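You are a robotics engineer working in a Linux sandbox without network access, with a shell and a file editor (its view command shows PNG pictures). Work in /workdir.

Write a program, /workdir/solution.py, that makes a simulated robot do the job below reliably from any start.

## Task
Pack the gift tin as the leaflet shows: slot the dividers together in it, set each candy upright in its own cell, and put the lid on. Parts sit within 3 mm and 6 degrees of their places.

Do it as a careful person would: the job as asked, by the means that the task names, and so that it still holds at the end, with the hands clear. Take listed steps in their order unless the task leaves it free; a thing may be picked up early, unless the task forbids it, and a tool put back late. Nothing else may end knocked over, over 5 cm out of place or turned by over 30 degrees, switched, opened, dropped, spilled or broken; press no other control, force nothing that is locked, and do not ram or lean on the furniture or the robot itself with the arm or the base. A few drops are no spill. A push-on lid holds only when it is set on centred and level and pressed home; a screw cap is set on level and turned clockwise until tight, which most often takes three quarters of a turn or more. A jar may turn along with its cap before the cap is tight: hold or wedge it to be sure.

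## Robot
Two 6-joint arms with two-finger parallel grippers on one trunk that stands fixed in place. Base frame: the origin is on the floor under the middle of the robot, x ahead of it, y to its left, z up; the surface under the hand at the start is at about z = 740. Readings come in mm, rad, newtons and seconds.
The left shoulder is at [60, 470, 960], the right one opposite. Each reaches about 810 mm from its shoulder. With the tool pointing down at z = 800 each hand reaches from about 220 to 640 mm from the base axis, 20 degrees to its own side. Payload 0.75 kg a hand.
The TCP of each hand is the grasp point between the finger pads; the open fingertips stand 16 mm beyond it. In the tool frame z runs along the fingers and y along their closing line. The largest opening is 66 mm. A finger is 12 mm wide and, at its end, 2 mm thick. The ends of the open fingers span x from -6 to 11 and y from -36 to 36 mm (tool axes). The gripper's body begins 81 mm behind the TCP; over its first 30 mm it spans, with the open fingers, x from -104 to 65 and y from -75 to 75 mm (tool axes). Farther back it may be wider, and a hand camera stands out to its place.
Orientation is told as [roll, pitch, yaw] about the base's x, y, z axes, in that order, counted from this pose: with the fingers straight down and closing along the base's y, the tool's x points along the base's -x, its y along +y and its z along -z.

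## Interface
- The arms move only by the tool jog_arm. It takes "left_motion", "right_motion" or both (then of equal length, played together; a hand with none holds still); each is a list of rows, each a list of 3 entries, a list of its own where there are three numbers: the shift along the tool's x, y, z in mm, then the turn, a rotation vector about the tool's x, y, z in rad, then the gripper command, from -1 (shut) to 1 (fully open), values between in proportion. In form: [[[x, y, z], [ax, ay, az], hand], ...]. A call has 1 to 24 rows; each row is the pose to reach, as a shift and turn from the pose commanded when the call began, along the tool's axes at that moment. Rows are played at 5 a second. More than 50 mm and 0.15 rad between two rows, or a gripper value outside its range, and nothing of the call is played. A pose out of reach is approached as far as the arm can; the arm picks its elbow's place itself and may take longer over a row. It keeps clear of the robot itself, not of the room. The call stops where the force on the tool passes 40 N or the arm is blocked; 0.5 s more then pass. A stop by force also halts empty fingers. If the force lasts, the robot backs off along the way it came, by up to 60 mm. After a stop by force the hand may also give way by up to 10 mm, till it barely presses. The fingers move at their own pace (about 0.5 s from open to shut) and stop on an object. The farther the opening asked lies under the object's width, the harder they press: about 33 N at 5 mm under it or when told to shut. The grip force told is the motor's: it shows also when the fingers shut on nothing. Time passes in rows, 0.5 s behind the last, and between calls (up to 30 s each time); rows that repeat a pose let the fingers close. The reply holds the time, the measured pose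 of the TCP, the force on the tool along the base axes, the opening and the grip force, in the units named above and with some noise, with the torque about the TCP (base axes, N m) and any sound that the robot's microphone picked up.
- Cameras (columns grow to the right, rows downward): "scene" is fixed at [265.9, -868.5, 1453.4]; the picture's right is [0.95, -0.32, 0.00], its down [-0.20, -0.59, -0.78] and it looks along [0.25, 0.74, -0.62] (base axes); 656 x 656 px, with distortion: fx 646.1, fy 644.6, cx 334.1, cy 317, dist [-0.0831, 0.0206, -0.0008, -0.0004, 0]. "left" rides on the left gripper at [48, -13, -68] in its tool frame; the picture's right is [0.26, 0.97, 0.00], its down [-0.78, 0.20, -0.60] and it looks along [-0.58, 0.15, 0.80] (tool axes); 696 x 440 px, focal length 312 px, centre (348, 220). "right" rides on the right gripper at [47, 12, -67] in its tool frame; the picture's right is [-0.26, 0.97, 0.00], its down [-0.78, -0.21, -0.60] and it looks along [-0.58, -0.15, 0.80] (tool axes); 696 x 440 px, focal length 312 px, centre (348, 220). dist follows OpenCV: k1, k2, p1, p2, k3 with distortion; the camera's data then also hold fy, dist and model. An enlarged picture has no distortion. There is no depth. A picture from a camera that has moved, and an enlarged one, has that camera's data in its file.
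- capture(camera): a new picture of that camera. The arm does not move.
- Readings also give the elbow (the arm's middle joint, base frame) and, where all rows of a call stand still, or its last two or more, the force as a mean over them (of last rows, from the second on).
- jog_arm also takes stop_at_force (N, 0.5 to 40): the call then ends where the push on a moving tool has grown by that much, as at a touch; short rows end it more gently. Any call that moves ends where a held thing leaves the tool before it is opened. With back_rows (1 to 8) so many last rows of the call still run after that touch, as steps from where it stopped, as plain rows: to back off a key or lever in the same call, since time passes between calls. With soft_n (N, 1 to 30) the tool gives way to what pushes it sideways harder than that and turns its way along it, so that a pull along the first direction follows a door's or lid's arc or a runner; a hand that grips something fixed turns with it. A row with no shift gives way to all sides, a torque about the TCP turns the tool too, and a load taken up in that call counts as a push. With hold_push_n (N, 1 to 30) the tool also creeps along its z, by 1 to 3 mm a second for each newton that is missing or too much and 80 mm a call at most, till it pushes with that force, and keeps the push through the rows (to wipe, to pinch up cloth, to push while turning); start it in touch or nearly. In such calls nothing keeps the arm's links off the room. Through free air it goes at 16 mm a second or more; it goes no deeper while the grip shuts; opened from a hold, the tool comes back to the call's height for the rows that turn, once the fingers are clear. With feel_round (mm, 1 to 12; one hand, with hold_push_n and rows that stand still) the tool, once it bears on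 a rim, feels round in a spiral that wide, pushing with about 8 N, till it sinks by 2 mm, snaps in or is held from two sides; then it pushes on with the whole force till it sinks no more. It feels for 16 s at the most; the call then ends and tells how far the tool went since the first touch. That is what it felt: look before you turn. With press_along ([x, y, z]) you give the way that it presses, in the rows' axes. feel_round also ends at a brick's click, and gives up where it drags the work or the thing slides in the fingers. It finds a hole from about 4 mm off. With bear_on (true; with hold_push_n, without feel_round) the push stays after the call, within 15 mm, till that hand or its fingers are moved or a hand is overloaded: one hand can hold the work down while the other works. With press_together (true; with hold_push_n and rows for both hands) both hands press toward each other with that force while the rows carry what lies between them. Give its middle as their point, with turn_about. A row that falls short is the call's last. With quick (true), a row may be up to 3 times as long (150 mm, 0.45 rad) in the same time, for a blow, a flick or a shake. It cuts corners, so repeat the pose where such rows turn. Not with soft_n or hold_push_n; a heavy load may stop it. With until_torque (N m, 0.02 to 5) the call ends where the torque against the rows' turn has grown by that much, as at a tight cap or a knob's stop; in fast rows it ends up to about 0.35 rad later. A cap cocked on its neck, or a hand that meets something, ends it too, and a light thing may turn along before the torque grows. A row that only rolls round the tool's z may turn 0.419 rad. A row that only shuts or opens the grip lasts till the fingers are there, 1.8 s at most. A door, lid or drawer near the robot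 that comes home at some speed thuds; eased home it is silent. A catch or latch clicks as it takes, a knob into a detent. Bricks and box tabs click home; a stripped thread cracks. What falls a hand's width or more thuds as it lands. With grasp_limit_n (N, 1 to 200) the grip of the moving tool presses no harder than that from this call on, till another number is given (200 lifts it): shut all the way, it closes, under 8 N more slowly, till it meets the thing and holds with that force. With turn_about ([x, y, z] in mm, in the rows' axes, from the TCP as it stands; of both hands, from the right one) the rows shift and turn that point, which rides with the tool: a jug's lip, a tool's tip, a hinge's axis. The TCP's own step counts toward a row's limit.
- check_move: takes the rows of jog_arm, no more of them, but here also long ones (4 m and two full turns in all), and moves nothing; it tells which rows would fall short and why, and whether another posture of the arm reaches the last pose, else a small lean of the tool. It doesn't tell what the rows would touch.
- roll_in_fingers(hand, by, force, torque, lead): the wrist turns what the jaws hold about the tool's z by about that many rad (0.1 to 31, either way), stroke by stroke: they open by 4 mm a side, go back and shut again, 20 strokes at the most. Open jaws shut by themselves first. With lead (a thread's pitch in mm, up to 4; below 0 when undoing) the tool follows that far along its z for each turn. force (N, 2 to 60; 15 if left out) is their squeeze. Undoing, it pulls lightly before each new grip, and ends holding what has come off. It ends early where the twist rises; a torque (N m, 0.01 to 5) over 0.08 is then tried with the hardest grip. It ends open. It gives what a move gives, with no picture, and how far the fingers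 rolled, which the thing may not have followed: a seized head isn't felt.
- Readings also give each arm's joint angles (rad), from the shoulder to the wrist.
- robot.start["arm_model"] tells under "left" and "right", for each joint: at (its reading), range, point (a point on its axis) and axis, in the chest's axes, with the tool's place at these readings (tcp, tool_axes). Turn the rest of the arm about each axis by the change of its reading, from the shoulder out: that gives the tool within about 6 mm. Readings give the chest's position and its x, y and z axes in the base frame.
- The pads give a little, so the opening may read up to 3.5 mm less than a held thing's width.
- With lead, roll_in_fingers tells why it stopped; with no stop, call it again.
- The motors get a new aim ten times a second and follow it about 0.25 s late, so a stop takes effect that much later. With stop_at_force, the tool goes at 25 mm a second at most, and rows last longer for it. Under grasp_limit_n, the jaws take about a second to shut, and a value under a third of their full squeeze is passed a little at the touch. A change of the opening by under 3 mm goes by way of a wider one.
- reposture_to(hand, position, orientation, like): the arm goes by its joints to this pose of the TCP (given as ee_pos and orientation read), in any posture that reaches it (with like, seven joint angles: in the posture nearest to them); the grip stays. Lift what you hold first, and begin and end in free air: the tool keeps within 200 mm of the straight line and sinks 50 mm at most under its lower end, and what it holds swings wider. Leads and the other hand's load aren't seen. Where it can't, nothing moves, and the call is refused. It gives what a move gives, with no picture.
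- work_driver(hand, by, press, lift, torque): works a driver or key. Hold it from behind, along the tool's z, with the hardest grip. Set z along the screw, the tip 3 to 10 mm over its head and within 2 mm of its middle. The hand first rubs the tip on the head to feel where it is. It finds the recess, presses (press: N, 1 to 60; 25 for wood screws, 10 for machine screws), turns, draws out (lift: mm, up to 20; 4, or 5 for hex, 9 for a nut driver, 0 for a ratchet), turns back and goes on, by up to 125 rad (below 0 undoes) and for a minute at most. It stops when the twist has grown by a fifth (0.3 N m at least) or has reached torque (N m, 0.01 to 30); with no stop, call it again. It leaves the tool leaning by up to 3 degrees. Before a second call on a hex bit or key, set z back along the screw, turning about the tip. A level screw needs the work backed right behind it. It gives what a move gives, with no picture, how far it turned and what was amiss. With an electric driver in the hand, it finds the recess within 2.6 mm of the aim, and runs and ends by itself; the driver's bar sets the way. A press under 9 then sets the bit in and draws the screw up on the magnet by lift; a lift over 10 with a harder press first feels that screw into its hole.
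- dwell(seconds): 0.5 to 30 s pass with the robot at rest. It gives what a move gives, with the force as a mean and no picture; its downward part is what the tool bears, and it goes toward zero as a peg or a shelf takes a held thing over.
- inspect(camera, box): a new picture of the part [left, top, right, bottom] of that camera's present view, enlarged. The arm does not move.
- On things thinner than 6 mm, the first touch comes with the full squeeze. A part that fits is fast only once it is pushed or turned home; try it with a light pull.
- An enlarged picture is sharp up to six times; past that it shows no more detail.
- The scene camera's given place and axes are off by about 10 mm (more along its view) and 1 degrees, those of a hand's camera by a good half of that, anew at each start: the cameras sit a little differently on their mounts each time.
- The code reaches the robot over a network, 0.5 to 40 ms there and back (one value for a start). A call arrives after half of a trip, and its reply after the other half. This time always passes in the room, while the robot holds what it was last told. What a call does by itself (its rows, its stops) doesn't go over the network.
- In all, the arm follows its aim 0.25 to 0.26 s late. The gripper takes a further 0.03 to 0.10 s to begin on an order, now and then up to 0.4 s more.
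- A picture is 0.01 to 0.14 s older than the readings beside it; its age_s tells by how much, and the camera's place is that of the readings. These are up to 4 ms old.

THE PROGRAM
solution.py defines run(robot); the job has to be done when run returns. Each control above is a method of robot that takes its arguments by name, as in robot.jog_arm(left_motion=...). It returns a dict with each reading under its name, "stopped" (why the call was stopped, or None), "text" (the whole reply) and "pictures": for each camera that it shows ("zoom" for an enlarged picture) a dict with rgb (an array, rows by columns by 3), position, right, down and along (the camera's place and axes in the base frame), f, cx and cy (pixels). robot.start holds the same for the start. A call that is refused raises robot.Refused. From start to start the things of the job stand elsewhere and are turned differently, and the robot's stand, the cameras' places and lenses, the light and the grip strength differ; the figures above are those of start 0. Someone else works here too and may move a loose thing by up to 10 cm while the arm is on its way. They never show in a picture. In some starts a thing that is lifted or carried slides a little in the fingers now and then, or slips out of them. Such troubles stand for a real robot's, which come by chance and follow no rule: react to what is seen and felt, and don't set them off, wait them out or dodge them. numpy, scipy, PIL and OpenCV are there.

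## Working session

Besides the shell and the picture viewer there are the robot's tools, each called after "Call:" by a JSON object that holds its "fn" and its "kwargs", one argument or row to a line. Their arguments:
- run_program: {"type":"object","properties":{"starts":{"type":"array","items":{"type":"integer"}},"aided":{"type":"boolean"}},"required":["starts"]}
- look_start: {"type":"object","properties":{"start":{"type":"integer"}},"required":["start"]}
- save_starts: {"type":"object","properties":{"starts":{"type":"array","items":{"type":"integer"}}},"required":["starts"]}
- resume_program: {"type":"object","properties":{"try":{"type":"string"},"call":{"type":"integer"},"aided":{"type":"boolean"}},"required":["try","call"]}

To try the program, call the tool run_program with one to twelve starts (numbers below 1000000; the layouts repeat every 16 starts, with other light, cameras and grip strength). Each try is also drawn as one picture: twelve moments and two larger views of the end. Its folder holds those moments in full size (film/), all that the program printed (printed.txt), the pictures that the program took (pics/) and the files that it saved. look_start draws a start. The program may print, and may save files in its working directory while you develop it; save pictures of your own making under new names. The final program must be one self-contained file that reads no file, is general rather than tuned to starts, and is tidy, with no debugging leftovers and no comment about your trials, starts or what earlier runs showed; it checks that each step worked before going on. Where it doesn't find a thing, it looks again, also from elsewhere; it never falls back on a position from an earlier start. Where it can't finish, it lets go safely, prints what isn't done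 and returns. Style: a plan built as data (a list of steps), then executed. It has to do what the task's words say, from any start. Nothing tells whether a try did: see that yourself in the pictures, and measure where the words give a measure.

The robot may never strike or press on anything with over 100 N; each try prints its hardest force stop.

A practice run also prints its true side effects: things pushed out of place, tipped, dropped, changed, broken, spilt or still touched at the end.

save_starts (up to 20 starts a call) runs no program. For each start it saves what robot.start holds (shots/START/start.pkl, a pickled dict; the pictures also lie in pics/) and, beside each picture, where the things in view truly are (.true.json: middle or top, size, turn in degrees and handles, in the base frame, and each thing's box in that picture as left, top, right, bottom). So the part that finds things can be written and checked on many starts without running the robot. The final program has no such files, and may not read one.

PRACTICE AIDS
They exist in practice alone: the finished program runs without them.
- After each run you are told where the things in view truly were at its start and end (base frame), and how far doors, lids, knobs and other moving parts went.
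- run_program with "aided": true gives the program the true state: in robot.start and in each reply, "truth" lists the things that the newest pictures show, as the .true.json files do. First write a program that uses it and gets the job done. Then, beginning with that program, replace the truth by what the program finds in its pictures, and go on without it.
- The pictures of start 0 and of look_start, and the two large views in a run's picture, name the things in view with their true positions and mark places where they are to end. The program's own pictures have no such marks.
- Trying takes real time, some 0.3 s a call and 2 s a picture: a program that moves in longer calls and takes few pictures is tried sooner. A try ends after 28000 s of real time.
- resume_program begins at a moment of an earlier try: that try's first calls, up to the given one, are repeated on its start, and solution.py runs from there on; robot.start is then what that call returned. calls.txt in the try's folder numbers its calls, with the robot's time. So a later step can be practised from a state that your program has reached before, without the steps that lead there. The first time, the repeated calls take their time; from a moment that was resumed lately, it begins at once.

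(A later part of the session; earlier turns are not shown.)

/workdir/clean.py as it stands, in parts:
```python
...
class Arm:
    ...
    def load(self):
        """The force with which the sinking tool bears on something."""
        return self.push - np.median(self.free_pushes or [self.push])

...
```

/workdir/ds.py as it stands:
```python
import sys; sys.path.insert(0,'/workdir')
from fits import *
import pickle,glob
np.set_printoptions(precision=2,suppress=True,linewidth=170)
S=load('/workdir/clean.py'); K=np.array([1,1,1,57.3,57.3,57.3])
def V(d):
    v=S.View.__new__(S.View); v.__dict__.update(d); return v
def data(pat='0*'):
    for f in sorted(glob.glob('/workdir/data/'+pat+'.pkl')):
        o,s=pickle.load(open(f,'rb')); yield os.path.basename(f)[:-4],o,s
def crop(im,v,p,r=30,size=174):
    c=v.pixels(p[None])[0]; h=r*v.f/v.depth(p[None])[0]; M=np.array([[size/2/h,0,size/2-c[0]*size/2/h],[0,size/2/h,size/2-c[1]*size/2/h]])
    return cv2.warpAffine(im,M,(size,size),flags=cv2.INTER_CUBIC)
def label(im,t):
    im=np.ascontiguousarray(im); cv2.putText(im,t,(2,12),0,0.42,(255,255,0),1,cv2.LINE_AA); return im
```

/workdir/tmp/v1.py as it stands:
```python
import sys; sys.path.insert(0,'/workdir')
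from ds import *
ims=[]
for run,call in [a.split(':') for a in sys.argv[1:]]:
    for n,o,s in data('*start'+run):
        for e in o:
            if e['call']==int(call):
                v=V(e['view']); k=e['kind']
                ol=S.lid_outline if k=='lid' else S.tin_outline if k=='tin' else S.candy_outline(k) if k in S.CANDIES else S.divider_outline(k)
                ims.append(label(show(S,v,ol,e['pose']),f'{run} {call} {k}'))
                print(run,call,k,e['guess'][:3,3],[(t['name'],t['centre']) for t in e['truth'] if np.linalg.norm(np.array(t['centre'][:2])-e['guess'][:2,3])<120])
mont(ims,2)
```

View /workdir/tmp/a.png

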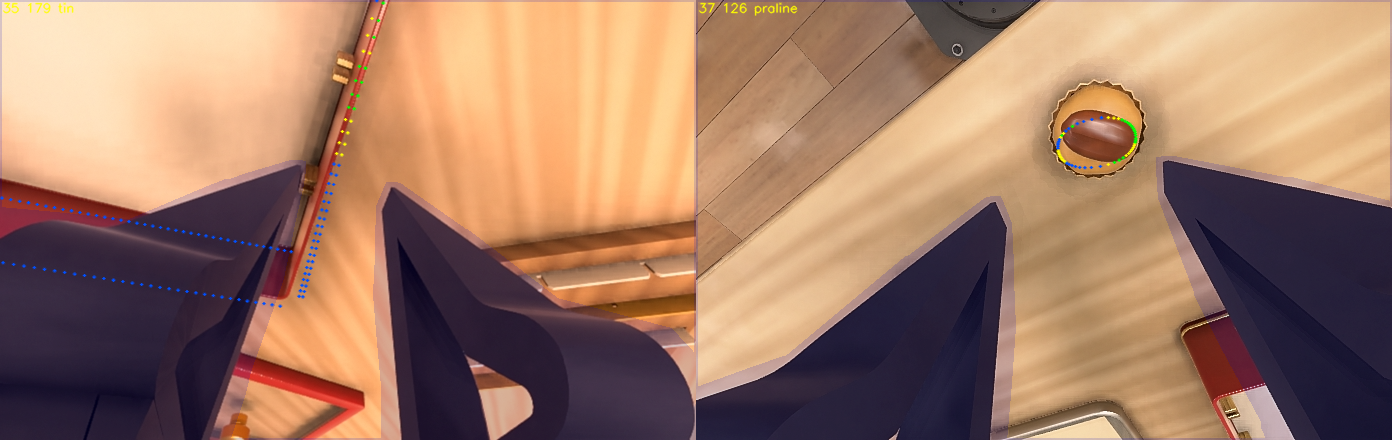

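```bash
cd /workdir; python - <<'E'
import pickle,numpy as np
L=pickle.load(open('runs/033_start41/log.pkl','rb'))
for i in list(range(249,302)):
    n,k,r=L[i]
    T=[(t['centre'],t['yaw'],t.get('tilt',0)) for t in r.get('truth') or [] if t['name']=='long divider' or t['name']=='gift tin']
    print(i,n[:3],np.round(r['left_ee_pos'],1),np.round(np.degrees(r['left_orientation']),1),r['left_wrist_force'],r['left_wrist_torque'],r['left_gripper_width'],T)
E
ls runs/033_start41/pics | sed -n '1,400p' | grep png | sed -n '60,80p' | tr '\n' ' '; python tmp/v1.py 41:253 41:300 >/dev/null
```

```text
249 jog [404.5 226.8 778.2] [-4.3  2.7 -0.8] [0.1, 0.6, 5.5] [0.07, 0.15, 0.01] 0.6 [([366.0, -6.0, 761.0], -16.0, 0), ([396.0, 224.0, 756.0], -6.0, 1), ([359.0, -33.0, 753.0], 164.0, 0)]
250 jog [404.5 226.  801.9] [-4.4  3.  -0.9] [1.2, 0.2, -2.2] [-0.04, -0.12, 0.04] 0.6 [([366.0, -6.0, 761.0], -16.0, 0), ([397.0, 224.0, 779.0], -6.0, 0), ([359.0, -33.0, 753.0], 164.0, 0)]
251 jog [443.   37.5 843.5] [   2.    -5.8 -160.3] [-7.1, 7.5, 0.4] [-0.07, -0.1, 0.03] 0.6 [([366.0, -6.0, 761.0], -16.0, 0), ([455.0, 37.0, 819.0], -162.0, 1), ([359.0, -33.0, 753.0], 164.0, 0)]
252 jog [429.4   5.7 852.8] [  5.4  -3.5 165.1] [-4.5, 5.3, -0.2] [0.1, 0.03, 0.0] 0.6 [([366.0, -6.0, 761.0], -16.0, 0), ([441.0, -1.0, 828.0], 165.0, 1), ([359.0, -33.0, 753.0], 164.0, 0)]
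215_right.png 218_right.png 223_left.png 238_left.png 271_left.png 277_zoom.png 281_left.png 295_left.png 344_left.png 377_left.png 429_left.png 462_left.png 506_left.png 539_left.png 584_left.png 622_left.png 667_left.png 699_left.png 747_left.png 800_right.png 803_right.png Traceback (most recent call last):
  File "<stdin>", line 6, in <module>
KeyError: 'left_ee_pos'
```

View /workdir/tmp/a.png

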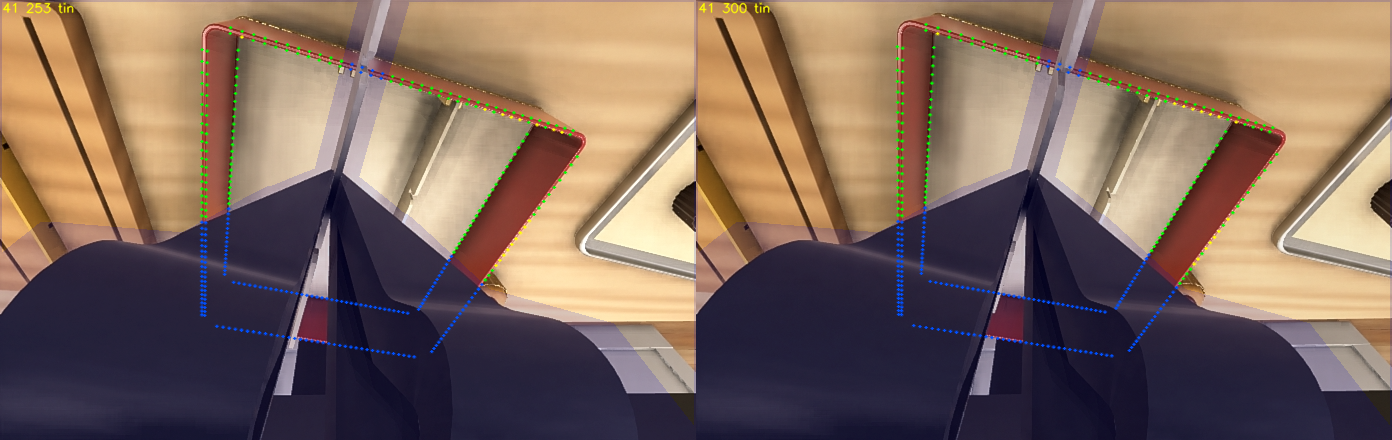

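```bash
cd /workdir && ls && wc -l src/*.py && cat build.py && cat dev_run.py && cat dbg.py && cat sub.py
```

```text
__pycache__
build.py
clean.py
data
dbg.py
dev.py
dev_run.py
ds.py
fits.py
kin0.py
lib0.py
notes.sh
pics
place.py
replay.py
runs
shots
solution.py
src
src_bak_0100
src_bak_0230
start0
sub.py
tmp
tools.py
vis0.py
  125 src/p1_geometry.py
  296 src/p2_arm.py
  250 src/p3_vision.py
  191 src/p4_parts.py
   81 src/p5_calibration.py
  172 src/p6_world.py
  113 src/p6z_planner.py
  296 src/p7_job.py
  292 src/p8_job.py
 1816 total
import sys,glob,os
os.chdir('/workdir')
src=''.join(open(f).read() for f in sorted(glob.glob('src/p*.py')))
open('clean.py','w').write(src.rstrip()+'\n')
tail=''.join(open(f).read()+'\n' for f in sys.argv[1:])
open('solution.py','w').write(src.rstrip()+'\n'+('\n\n'+tail if tail else ''))
# ---- development hooks
import pickle as _pk, io as _io, base64 as _b64, zlib as _zl
_LOGS=[]
def LOG(*a):
    _LOGS.append(' '.join([f'[{REC.n}]']+[str(round(x,2) if isinstance(x,float) else x) for x in a]))
def SETTLE(w,e,f=''): _LOGS.append(f'[{REC.n}] ~{w} {e*(1,1,1,57,57,57)} {f}')
def FIT(w,s,g): LOG('   fit',w,s.matched,round(s.share,2),twist(inv(g)@s.pose)*(1,1,1,57,57,57))
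def truth_report(P,kind=''):
    T=REC.truth or []
    tin=[t for t in T if t['name']=='gift tin']
    if not tin or P.tin is None: return
    F=flat(*tin[0]['centre'][:2],TABLE,tin[0]['yaw']*DEG); out=[]
    if (inv(F)@P.tin.pose)[0,0]<0: F=F@HALF_TURN
    for t in T:
        p=apply(inv(F),t['centre'])
        if t is not tin[0] and abs(p[0])<95 and abs(p[1])<90 and kind in t['name']:
            c=np.array(CELL)/(2 if 'divider' in t['name'] else 1); k=np.round(p[:2]/c); e=p[:2]-k*c
            out.append('%s%s(%.1f %.1f z%.0f y%.0f t%.0f)'%(t['name'].split()[-1 if 'pecan' in t['name'] else 0][:4],k.astype(int),*e,p[2],(t['yaw']-tin[0]['yaw']+45)%180-45,t.get('tilt',0)))
    LOG('TRUE',*out)
def HOOK(what,P,t=None):
    if what=='packed': truth_report(P,t.part.kind)
def ENDS(P,w):
    h=P.held; a=h.arm; half=DIVIDER_LENGTH[h.part.kind]/2
    e=twist(inv(h.goal)@a.tool@inv(h.grip)); LOG('  ',w,'ends %.1f %.1f along %.1f z %.1f F %.1f'%(e[1]+half*e[5],e[1]-half*e[5],e[0],e[2]+TIN_FLOOR,a.load))
class _P(_pk.Pickler):
    def persistent_id(s,o):
        if o is REC: return 'REC'
        n=getattr(o,'__name__',None)
        if isinstance(n,str) and callable(o) and globals().get(n) is o and getattr(o,'__module__',None)==Part.__module__: return n
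class _U(_pk.Unpickler):
    def persistent_load(s,n): return globals()[n]
def save_state(P,i):
    st={k:v for k,v in REC.start.items() if k!='pictures'}
    st['pictures']={k:{**p,'rgb':np.zeros(p['rgb'].shape,np.uint8)} for k,p in REC.start['pictures'].items()}
    b=_io.BytesIO(); _P(b).dump((P,i,st,REC.n))
    if type(REC.r).__name__!='Fake': open(f'state_{i:02d}_{REC.n}.txt','w').write(_b64.b64encode(_zl.compress(b.getvalue())).decode())
def run(robot):
    first=0; fails=0
    if STATE: P,first,REC.start,REC.n=_U(_io.BytesIO(_zl.decompress(_b64.b64decode(STATE)))).load()
    else: P=Packer(robot)
    try:
        for i,(action,*arguments) in enumerate(PLAN):
            if i<first or i not in STEPS: continue
            LOG('==',action,*arguments); save_state(P,i)
            while True:
                try: getattr(P,action)(*arguments); break
                except Trouble as t:
                    LOG('TROUBLE!',t); fails+=1
                    if fails>FAILS: raise
                    P.recover()
    finally:
        truth_report(P)
        open('notes.txt','w').write('\n'.join(_LOGS)+'\n')
STEPS=range(99); FAILS=1; STATE=None
def LIDLOG(P,w):
    h=P.held; LOG('   lid',w,twist(inv(h.goal)@h.arm.tool@inv(h.grip))*(1,1,1,57,57,57),h.arm.load); truth_report(P,'lid')
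FAILS=2
def STOCK(P): LOG('   stock',*[f'{p.kind[:4]}{p.pose[:2,3].round().astype(int)}' for p in P.loose(*CANDIES)],'MISCOUNT'*P.miscounted())
FAILS=3
# ---- development harness: records all replies so that a try can be replayed offline
import pickle as _pickle, time as _time, traceback as _tb
np.set_printoptions(precision=2,suppress=True,linewidth=170)
class _Rec:
    def __init__(s,robot):
        s.r=robot; s.start=robot.start; s.Refused=robot.Refused; s.log=[('start',{},s.strip(robot.start))]; s.truth=robot.start.get('truth'); s.n=0
    def strip(s,r):
        r=dict(r)
        if 'pictures' in r: r['pictures']={k:{a:b for a,b in p.items() if a!='rgb'} for k,p in r['pictures'].items()}
        return r
    def __getattr__(s,name):
        def call(**k):
            r=getattr(s.r,name)(**k); s.n+=1; s.log.append((name,k,s.strip(r)))
            if r.get('truth'): s.truth=r['truth']
            return r
        return call
_run=run
def run(robot):
    global REC
    REC=_Rec(robot); t=_time.process_time()
    try: _run(REC)
    except Exception: print(_tb.format_exc()[-420:])
    finally:
        if type(robot).__name__!='Fake': _pickle.dump(REC.log,open('log.pkl','wb'))
        print('calls',REC.n,'pics',sum(n in('capture','inspect') for n,_,_ in REC.log),'cpu',round(_time.process_time()-t))
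def sub(f,a,b):
    f='/workdir/src/'+f; s=open(f).read(); assert s.count(a)>=1,(f,a); open(f,'w').write(s.replace(a,b))
def cut(f,a,b,new):
    f='/workdir/src/'+f; s=open(f).read(); i=s.index(a); j=s.index(b,i) if b else len(s); open(f,'w').write(s[:i]+new+s[j:])
```

```bash
cd /workdir && cat src/p1_geometry.py src/p2_arm.py
```

```text
"""Pack the gift tin: slot the dividers, set the nine candies, press the lid on.

The joint readings of these arms are some degrees off, so each arm first calibrates itself from
pictures of the tin.  Every part is then measured again just before it is gripped, in the hand
and after it is set down.  Lengths are in mm and angles in rad; a pose is a 4 x 4 matrix.
"""
import copy
import functools
import itertools
import math
from dataclasses import dataclass, field

import cv2
import numpy as np
from numpy.linalg import inv, norm

DEG = math.pi / 180
TABLE = 740.0
HALF_TURN = np.diag([-1.0, -1.0, 1.0, 1.0])


class Trouble(Exception):
    """An action did not come out as planned."""


class TinMissing(Trouble):
    """The tin is not where it was last seen."""


# ---------------------------------------------------------------------------------- geometry

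def rotv(vector):
    return cv2.Rodrigues(np.asarray(vector, float))[0]


def spin(axis, angle):
    """Rotation about one of the coordinate axes."""
    i, j = (axis + 1) % 3, (axis + 2) % 3
    R = np.eye(3)
    R[i, i] = R[j, j] = math.cos(angle)
    R[j, i] = math.sin(angle)
    R[i, j] = -R[j, i]
    return R


def frame(position=(0, 0, 0), rotation=None):
    T = np.eye(4)
    T[:3, 3] = position
    if rotation is not None:
        T[:3, :3] = rotation
    return T


def flat(x, y, z, yaw=0.0):
    return frame((x, y, z), spin(2, yaw))


def nudge(motion):
    """Pose from a shift and a rotation vector; twist is its inverse."""
    return frame(motion[:3], rotv(motion[3:]))


def twist(T):
    return np.r_[T[:3, 3], cv2.Rodrigues(T[:3, :3])[0].ravel()]


def gap(A, B):
    """Shift and turn that lead from B to A, along the base axes."""
    return twist(frame(A[:3, 3] - B[:3, 3], A[:3, :3] @ B[:3, :3].T))


def blend(A, B, share):
    step = gap(B, A) * share
    return frame(A[:3, 3] + step[:3], rotv(step[3:]) @ A[:3, :3])


def apply(T, points):
    return np.asarray(points, float) @ T[:3, :3].T + T[:3, 3]


def unit(vectors):
    return vectors / (norm(vectors, axis=-1, keepdims=True) + 1e-12)


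def yaw_of(T):
    return math.atan2(T[1, 0], T[0, 0])


def tilt_of(T):
    return math.acos(min(1.0, T[2, 2]))


def levelled(T, z=None):
    return flat(T[0, 3], T[1, 3], T[2, 3] if z is None else z, yaw_of(T))


def raised(T, height):
    return frame((0, 0, height)) @ T


def apart(A, B):
    """Horizontal distance of two poses."""
    return norm(A[:2, 3] - B[:2, 3])


def outside(a, b):
    """Signed distance from the corner of the region where both a and b are negative."""
    return np.hypot(np.maximum(a, 0), np.maximum(b, 0)) + np.minimum(np.maximum(a, b), 0)


def corners(xs, ys, zs):
    return np.array(list(itertools.product(xs, ys, zs)), float)


def pointing_down(yaw, lean=0.0, sway=0.0):
    """Tool axes: fingers down and leaning towards the heading yaw, the camera behind them."""
    return spin(2, yaw) @ spin(1, -lean) @ spin(0, sway) @ np.diag([-1.0, 1.0, -1.0])


def slopes(function, x, steps):
    """Value and Jacobian of a function by forward differences."""
    value = function(x)
    return value, np.column_stack([(function(x + d) - value) / d.sum() for d in np.diag(steps)])


# -------------------------------------------------------------------------------------- arms

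UPPER_ARM, ELBOW_OFFSET, FOREARM, HAND = 300.0, 60.0, 300.0, 200.5
FLANGE = np.array([[0, 0, 1.0], [0, 1, 0], [-1, 0, 0]])
JOINT_LOW = np.array([-2.9, -0.9, 0.42, -1.45, 0.1, -2.93])
JOINT_HIGH = np.array([2.9, 1.21, 2.75, 1.45, 2.1, 2.93])
FULL_OPENING = 66.0
TIP = 17.5      # how far the fingertips stand beyond the tool point
BEAM = (200.0, 845.0)       # front and top of the beam that carries both arms

# Calibration: joint offsets, sag of shoulder and elbow, base shift, link lengths, camera mount.
CALIBRATION_SPREAD = np.r_[[2.5 * DEG] * 6, [0.5 * DEG] * 2, [4.0] * 3, [1.5] * 2,
                           [8.0] * 3, [0.7 * DEG] * 3]
POSE_STEPS = np.array([0.01] * 3 + [1e-4] * 3)

# Cross-sections of a finger: tool z, least and greatest x, inner and outer face from the pad.
FINGER = np.array([[TIP, -4.5, 5.7, 0, 2], [-10, -14.5, 11.5, 0, 14.2], [-35, -23.5, 17, 3, 22],
                   [-45, -30, 25, 4, 29], [-62, -30, 25, 4, 29]])


def finger_points(opening, sign, levels):
    x0, x1, y0, y1 = (np.interp(-levels, -FINGER[:, 0], FINGER[:, k]) for k in range(1, 5))
    return np.vstack([np.column_stack([x, sign * (opening / 2 + y), levels])
                      for x in (x0, (x0 + x1) / 2, x1) for y in (y0, y1)])


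@functools.cache
def hand_points(opening):
    """Points on the fingers, the camera and the gripper's body, in the tool frame."""
    levels = np.r_[np.arange(TIP, -22, -2.5), -28, -35, -45, -62]
    return np.vstack([finger_points(opening, 1, levels), finger_points(opening, -1, levels),
                      [(x, y, z) for x, z in ((40, -66), (58, -58), (72, -76)) for y in (-27, 0, 27)],
                      corners(np.linspace(-104, 65, 6), np.linspace(-75, 75, 5), (-81, -150))])


def forward(q, stretch=(0, 0)):
    """Tool pose relative to the shoulder."""
    R = spin(2, q[0]) @ spin(1, q[1])
    elbow = R @ (ELBOW_OFFSET, 0, UPPER_ARM + stretch[0])
    R = R @ spin(1, q[2] - math.pi / 2)
    wrist = elbow + R[:, 0] * (FOREARM + stretch[1])
    R = R @ spin(0, q[3]) @ spin(1, q[4]) @ spin(0, q[5]) @ FLANGE
    return frame(wrist + R[:, 2] * HAND, R)


def inverse(T, stretch=(0, 0)):
    """Joint angles, elbow up, for a tool pose relative to the shoulder; stretched if too far."""
    x, y, z = T[:3, 3] - HAND * T[:3, 2]
    upper, fore = math.hypot(ELBOW_OFFSET, UPPER_ARM + stretch[0]), FOREARM + stretch[1]
    crook = math.atan2(ELBOW_OFFSET, UPPER_ARM + stretch[0])
    span = min(max(math.sqrt(x * x + y * y + z * z), 50), upper + fore - 1e-6)
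    waist = math.atan2(y, x)
    shoulder = (math.atan2(math.hypot(x, y), z) - crook
                - math.acos((upper ** 2 + span ** 2 - fore ** 2) / (2 * upper * span)))
    elbow = crook + math.pi - math.acos((upper ** 2 + fore ** 2 - span ** 2) / (2 * upper * fore))
    M = (spin(2, waist) @ spin(1, shoulder + elbow - math.pi / 2)).T @ T[:3, :3] @ FLANGE.T
    return np.array([waist, shoulder, elbow, math.atan2(M[1, 0], -M[2, 0]),
                     math.acos(min(1.0, M[0, 0])), math.atan2(M[0, 1], M[0, 2])])


def deflection(q, calibration):
    """How far the joints truly stand from their readings."""
    elbow, wrist = math.sin(q[1] + 0.2), math.sin(q[1] + q[2])
    sag = calibration[6:8] * (elbow + 0.6 * wrist, wrist)
    return calibration[:6] + (0, sag[0], sag[1], 0, 0, 0)


def lag(q, sense):
    """How far the joints trail their command, by their weight and by friction in this sense."""
    reach = norm(apply(forward(q), (0, 0, -HAND))[:2]) / 100
    sag, friction = np.array([[0, -5.7 - 4 * reach, -5.5, 0, 0, 0], [2, 4 + 3 * reach, 4, 1.5, 1.5, 2]])
    return (sag + sense * friction) / 1000


class Arm:
    """One arm: its calibrated kinematics, its motions and its camera."""

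    def __init__(self, robot, side):
        start = robot.start
        self.robot, self.side = robot, side
        shoulder = np.add(start['arm_model'][side]['point'][1], np.round(start['chest position']))
        self.base = frame(shoulder)
        self.calibration = np.zeros(len(CALIBRATION_SPREAD))
        self.opening = FULL_OPENING
        self.sense, self.free_pushes = 1, []    # of the elbow, and force readings, on the way down
        self.read(start)
        self.command = forward(self.q)      # in the robot's own terms, relative to the shoulder
        self.mount = inv(self.base @ forward(self.q)) @ camera_pose(start['pictures'][side])

    def read(self, reply):
        roll, pitch, yaw = reply[self.side + '_orientation']
        axes = spin(2, yaw) @ spin(1, pitch) @ spin(0, roll) @ pointing_down(0)
        self.q = inverse(inv(self.base) @ frame(reply[self.side + '_ee_pos'], axes))
        self.width, self.push = reply[self.side + '_gripper_width'], reply[self.side + '_wrist_force'][2]

    # kinematics

    def tool_at(self, q, calibration=None):
        c = self.calibration if calibration is None else calibration
        return frame(c[8:11]) @ self.base @ forward(q + deflection(q, c), c[11:13])

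    def camera_mount(self, calibration=None):
        return self.mount @ nudge((self.calibration if calibration is None else calibration)[13:])

    def camera_at(self, q, calibration=None):
        return self.tool_at(q, calibration) @ self.camera_mount(calibration)

    @property
    def tool(self):
        return self.tool_at(self.q)

    def joints(self, T):
        """The readings at which the tool truly has this pose."""
        c = self.calibration
        q = true = inverse(frame(-c[8:11] - self.base[:3, 3]) @ T, c[11:13])
        for _ in range(2):
            q = true - deflection(q, c)
        return q

    def slack(self, T):
        """Distance of a pose from the joints' limits and the beam; below zero if out of reach."""
        q = self.joints(T)
        slack = min((q - JOINT_LOW).min(), (JOINT_HIGH - q).min())
        if slack > 0 and T[0, 3] < BEAM[0] + 200:
            x, _, z = apply(self.base @ forward(q), hand_points(FULL_OPENING)).T
            slack = min(slack, (outside(x - BEAM[0] + 50, z - BEAM[1] + 45).min() - 55) / 100)
        return slack

    def bearing(self, point):
        return math.atan2(point[1] - self.base[1, 3], point[0] - self.base[0, 3])

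    # motions

    def play(self, commands, **options):
        """Send commanded poses as rows, at the present opening."""
        poses = [self.command]
        for T in commands:
            last, step = poses[-1], gap(T, poses[-1])
            count = math.ceil(max(norm(step[:3]) / 48, norm(step[3:]) / 0.145, 0.5))
            poses += [blend(last, T, k / count) for k in range(1, count + 1)]
        grip = 2 * self.opening / FULL_OPENING - 1
        for k in range(0, len(poses) - 1, 24):
            steps = [twist(inv(poses[k]) @ T).tolist() for T in poses[k + 1:k + 25]]
            rows = [[step[:3], step[3:], grip] for step in steps]
            reply = self.robot.jog_arm(**{self.side + '_motion': rows}, **options)
            self.read(reply)
            if reply['stopped'] or 'out of reach' in reply['text']:
                self.command = forward(self.q)
                raise Trouble(f'the {self.side} arm stopped: {reply["stopped"] or "out of reach"}')
        self.command = commands[-1]

    def anchor(self):
        """Replace the unknown command that holds the arm at the start by a known one."""
        position = (self.base @ forward(self.q))[:3, 3] + (0, 0, 15)
        self.read(self.robot.reposture_to(hand=self.side, position=position.tolist(), orientation=[0, 0, 0],
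                                          like=list(self.robot.start[self.side + '_joint angles'])))
        self.command = inv(self.base) @ frame(position, pointing_down(0))

    def follow(self, path):
        """Go through joint positions, leading each joint by its lag."""
        sense, commands = np.zeros(6), []
        for last, q in zip([self.q] + path, path):
            sense = np.where(abs(q - last) > 0.0005, np.sign(q - last), sense)
            commands.append(forward(q + lag(q, sense)))
        self.play(commands + commands[-1:])

    def through(self, poses, step=32.0):
        """Move the tool along straight lines from pose to pose, by at most step mm a row."""
        path = []
        for start, end in zip([self.tool] + poses, poses):
            way = gap(end, start)
            count = math.ceil(max(norm(way[:3]) / step, norm(way[3:]) / 0.13, 0.5))
            path += [self.joints(blend(start, end, k / count)) for k in range(1, count + 1)]
        self.follow([np.clip(q, JOINT_LOW, JOINT_HIGH) for q in path])

    def aim(self, T, tolerance):
        """Come down on a pose, each joint from the same side, till the axes are within tolerance."""
        target = T
        for _ in range(8):
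            q = self.joints(target)
            above = self.joints(raised(target, 8)) + np.array([1, -1, 0, 1, 0, 1]) * 0.008
            self.follow([above, above, (above + q) / 2, q])
            error = gap(T, self.tool)
            SETTLE('aim', error)
            if norm(error[3:] * (0.6, 0.6, 1)) < tolerance and norm(error[:3]) < 4:
                return
            target = frame(target[:3, 3] + 0.6 * error[:3], rotv(0.6 * error[3:]) @ target[:3, :3])

    def shift(self, way, rolls=(0, 0), **options):
        """Shift the command by a vector and roll it to these angles; other turns unsettle the arm."""
        step = forward(self.joints(frame(way) @ self.tool))[:3, 3] - forward(self.q)[:3, 3]
        self.play([frame(step) @ self.command @ flat(0, 0, 0, roll * DEG) for roll in rolls], **options)

    def arc(self, T):
        """How far the tool goes outwards for each mm that it sinks while the elbow keeps still."""
        wrist = apply(inv(self.base) @ T, (0, 0, -HAND))
        return wrist[2] / norm(wrist[:2])

    def poise(self, T, height, tolerance):
        """Stand over a pose, ready to glide down on it, a little to the side that glide corrects."""
        above = raised(T, height)
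        self.sense, self.free_pushes = (1 if self.arc(above) > 0 else -1), []
        outward = spin(2, self.bearing(T[:3, 3]))[:, 0]
        self.aim(frame(self.sense * outward) @ above, tolerance)

    def glide(self, T, force=3.0, stage=6.0):
        """Sink to a position in short stages, each of which makes up for the drift of the last.

        No stage turns the elbow back, for its friction would throw the tool off.  Tells whether
        the tool got there; if it meets something, it bears on it with about this force.
        """
        axes, shortfall = spin(2, self.bearing(T[:3, 3])), 0
        while shortfall < 2 * force:
            height, error = self.tool[2, 3], (T[:3, 3] - self.tool[:3, 3]) @ axes
            SETTLE('glide', gap(T, self.tool), self.push)
            if error[2] > -0.8:
                return True
            drop = 1.5 if shortfall > 0.5 or self.load > 1.5 else np.clip(-0.4 * error[2], 2, stage)
            out, across = np.clip(0.6 * error[:2] * (abs(error[:2]) > 0.25), -1.5, 1.5)
            arc = self.arc(self.tool)
            self.shift(axes @ (np.clip(out, *sorted((arc * drop, (arc - 0.25 * self.sense) * drop))), across, -drop))
            shortfall = max(0, shortfall + 0.7 * drop - (height - self.tool[2, 3]))
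            if len(self.free_pushes) < 3:
                self.free_pushes.append(self.push)
            elif self.load > force:
                break
        SETTLE('touch', gap(T, self.tool), self.push)
        return False

    def trim(self, T, tolerance=0.6, onward=True):
        """Bring the tool straight over a pose by the wrist, which sticks less than the shoulder.

        The shoulder is eased meanwhile; it is loaded again if the tool is to go onward.
        """
        axes = spin(2, self.bearing(T[:3, 3]))
        slack = np.array([0, 0.008, 0, 0, 0, 0])
        for k in range(7):
            error = gap(T, self.tool)
            SETTLE('trim', error)
            if k == 6 or (norm(error[:2]) < tolerance and abs(error[5]) < tolerance / 100):
                break
            if k == 0:
                self.play([forward(inverse(self.command) - slack)] * 2)
                error = gap(T, self.tool)
            out, across, _ = 0.8 * error[:3] @ axes
            wrist = apply(self.command, (0, 0, -HAND))
            swing = frame(wrist + across * axes[:, 1], rotv(-axes[:, 1] * out / HAND)) @ frame(-wrist)
            self.play([swing @ self.command @ flat(0, 0, 0, 0.8 * error[5] * self.tool[2, 2])] * 2)
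        if k and onward:
            self.play([forward(inverse(self.command) + slack)] * 2)
            SETTLE('trimmed', gap(T, self.tool))

    @property
    def load(self):
        """The force with which the sinking tool bears on something."""
        return self.push - np.median(self.free_pushes or [self.push])

    def rise(self, height):
        """Go straight up, taking up the joints' friction first."""
        self.through([raised(self.tool, 1.5), raised(self.tool, 4), raised(self.tool, height)], 10)

    def set_opening(self, opening, **options):
        self.opening = opening
        self.play([self.command] * 2, **options)

    # camera

    def view(self, picture, tool, width):
        """The view that a picture gives from a tool pose, with the fingers masked out."""
        view = View(picture, tool @ self.camera_mount(), self.q)
        for sign, k in itertools.product((1, -1), range(len(FINGER) - 1)):
            levels = np.linspace(FINGER[k, 0], FINGER[k + 1, 0], 5)
            view.hide(apply(tool, finger_points(width, sign, levels)), margin=1.5)
        return view

    def sees(self, poses, points):
        """For each tool pose, the shares of these points that are in the picture and in clear view."""
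        view, shares = self.view(self.robot.start['pictures'][self.side], np.eye(4), self.opening or self.width), []
        for T in poses:
            eye, pixels = (T @ view.pose)[:3, 3], view.pixels(apply(inv(T), points))
            sinking = (eye[2] - points[:, 2]) / np.maximum(points[:, 0] - eye[0], 1)
            inside = (abs(pixels - view.centre) < 0.89 * view.centre).all(1)
            inside &= (eye[0] > BEAM[0]) | (eye[2] - sinking * (BEAM[0] - eye[0]) > BEAM[1] + 10)
            shares.append((inside.mean(), (inside & view.shows(pixels[None])[0]).mean()))
        return np.reshape(shares, (-1, 2)).T

    def look(self, around=None):
        """Take a picture, enlarged round the given points if there are any."""
        if around is None:
            picture = self.robot.capture(camera=self.side)['pictures'][self.side]
        else:
            box = zoom_box(self.robot.start['pictures'][self.side], apply(inv(self.camera_at(self.q)), around))
            picture = self.robot.inspect(camera=self.side, box=box)['pictures']['zoom']
        return self.view(picture, self.tool, self.width)
```

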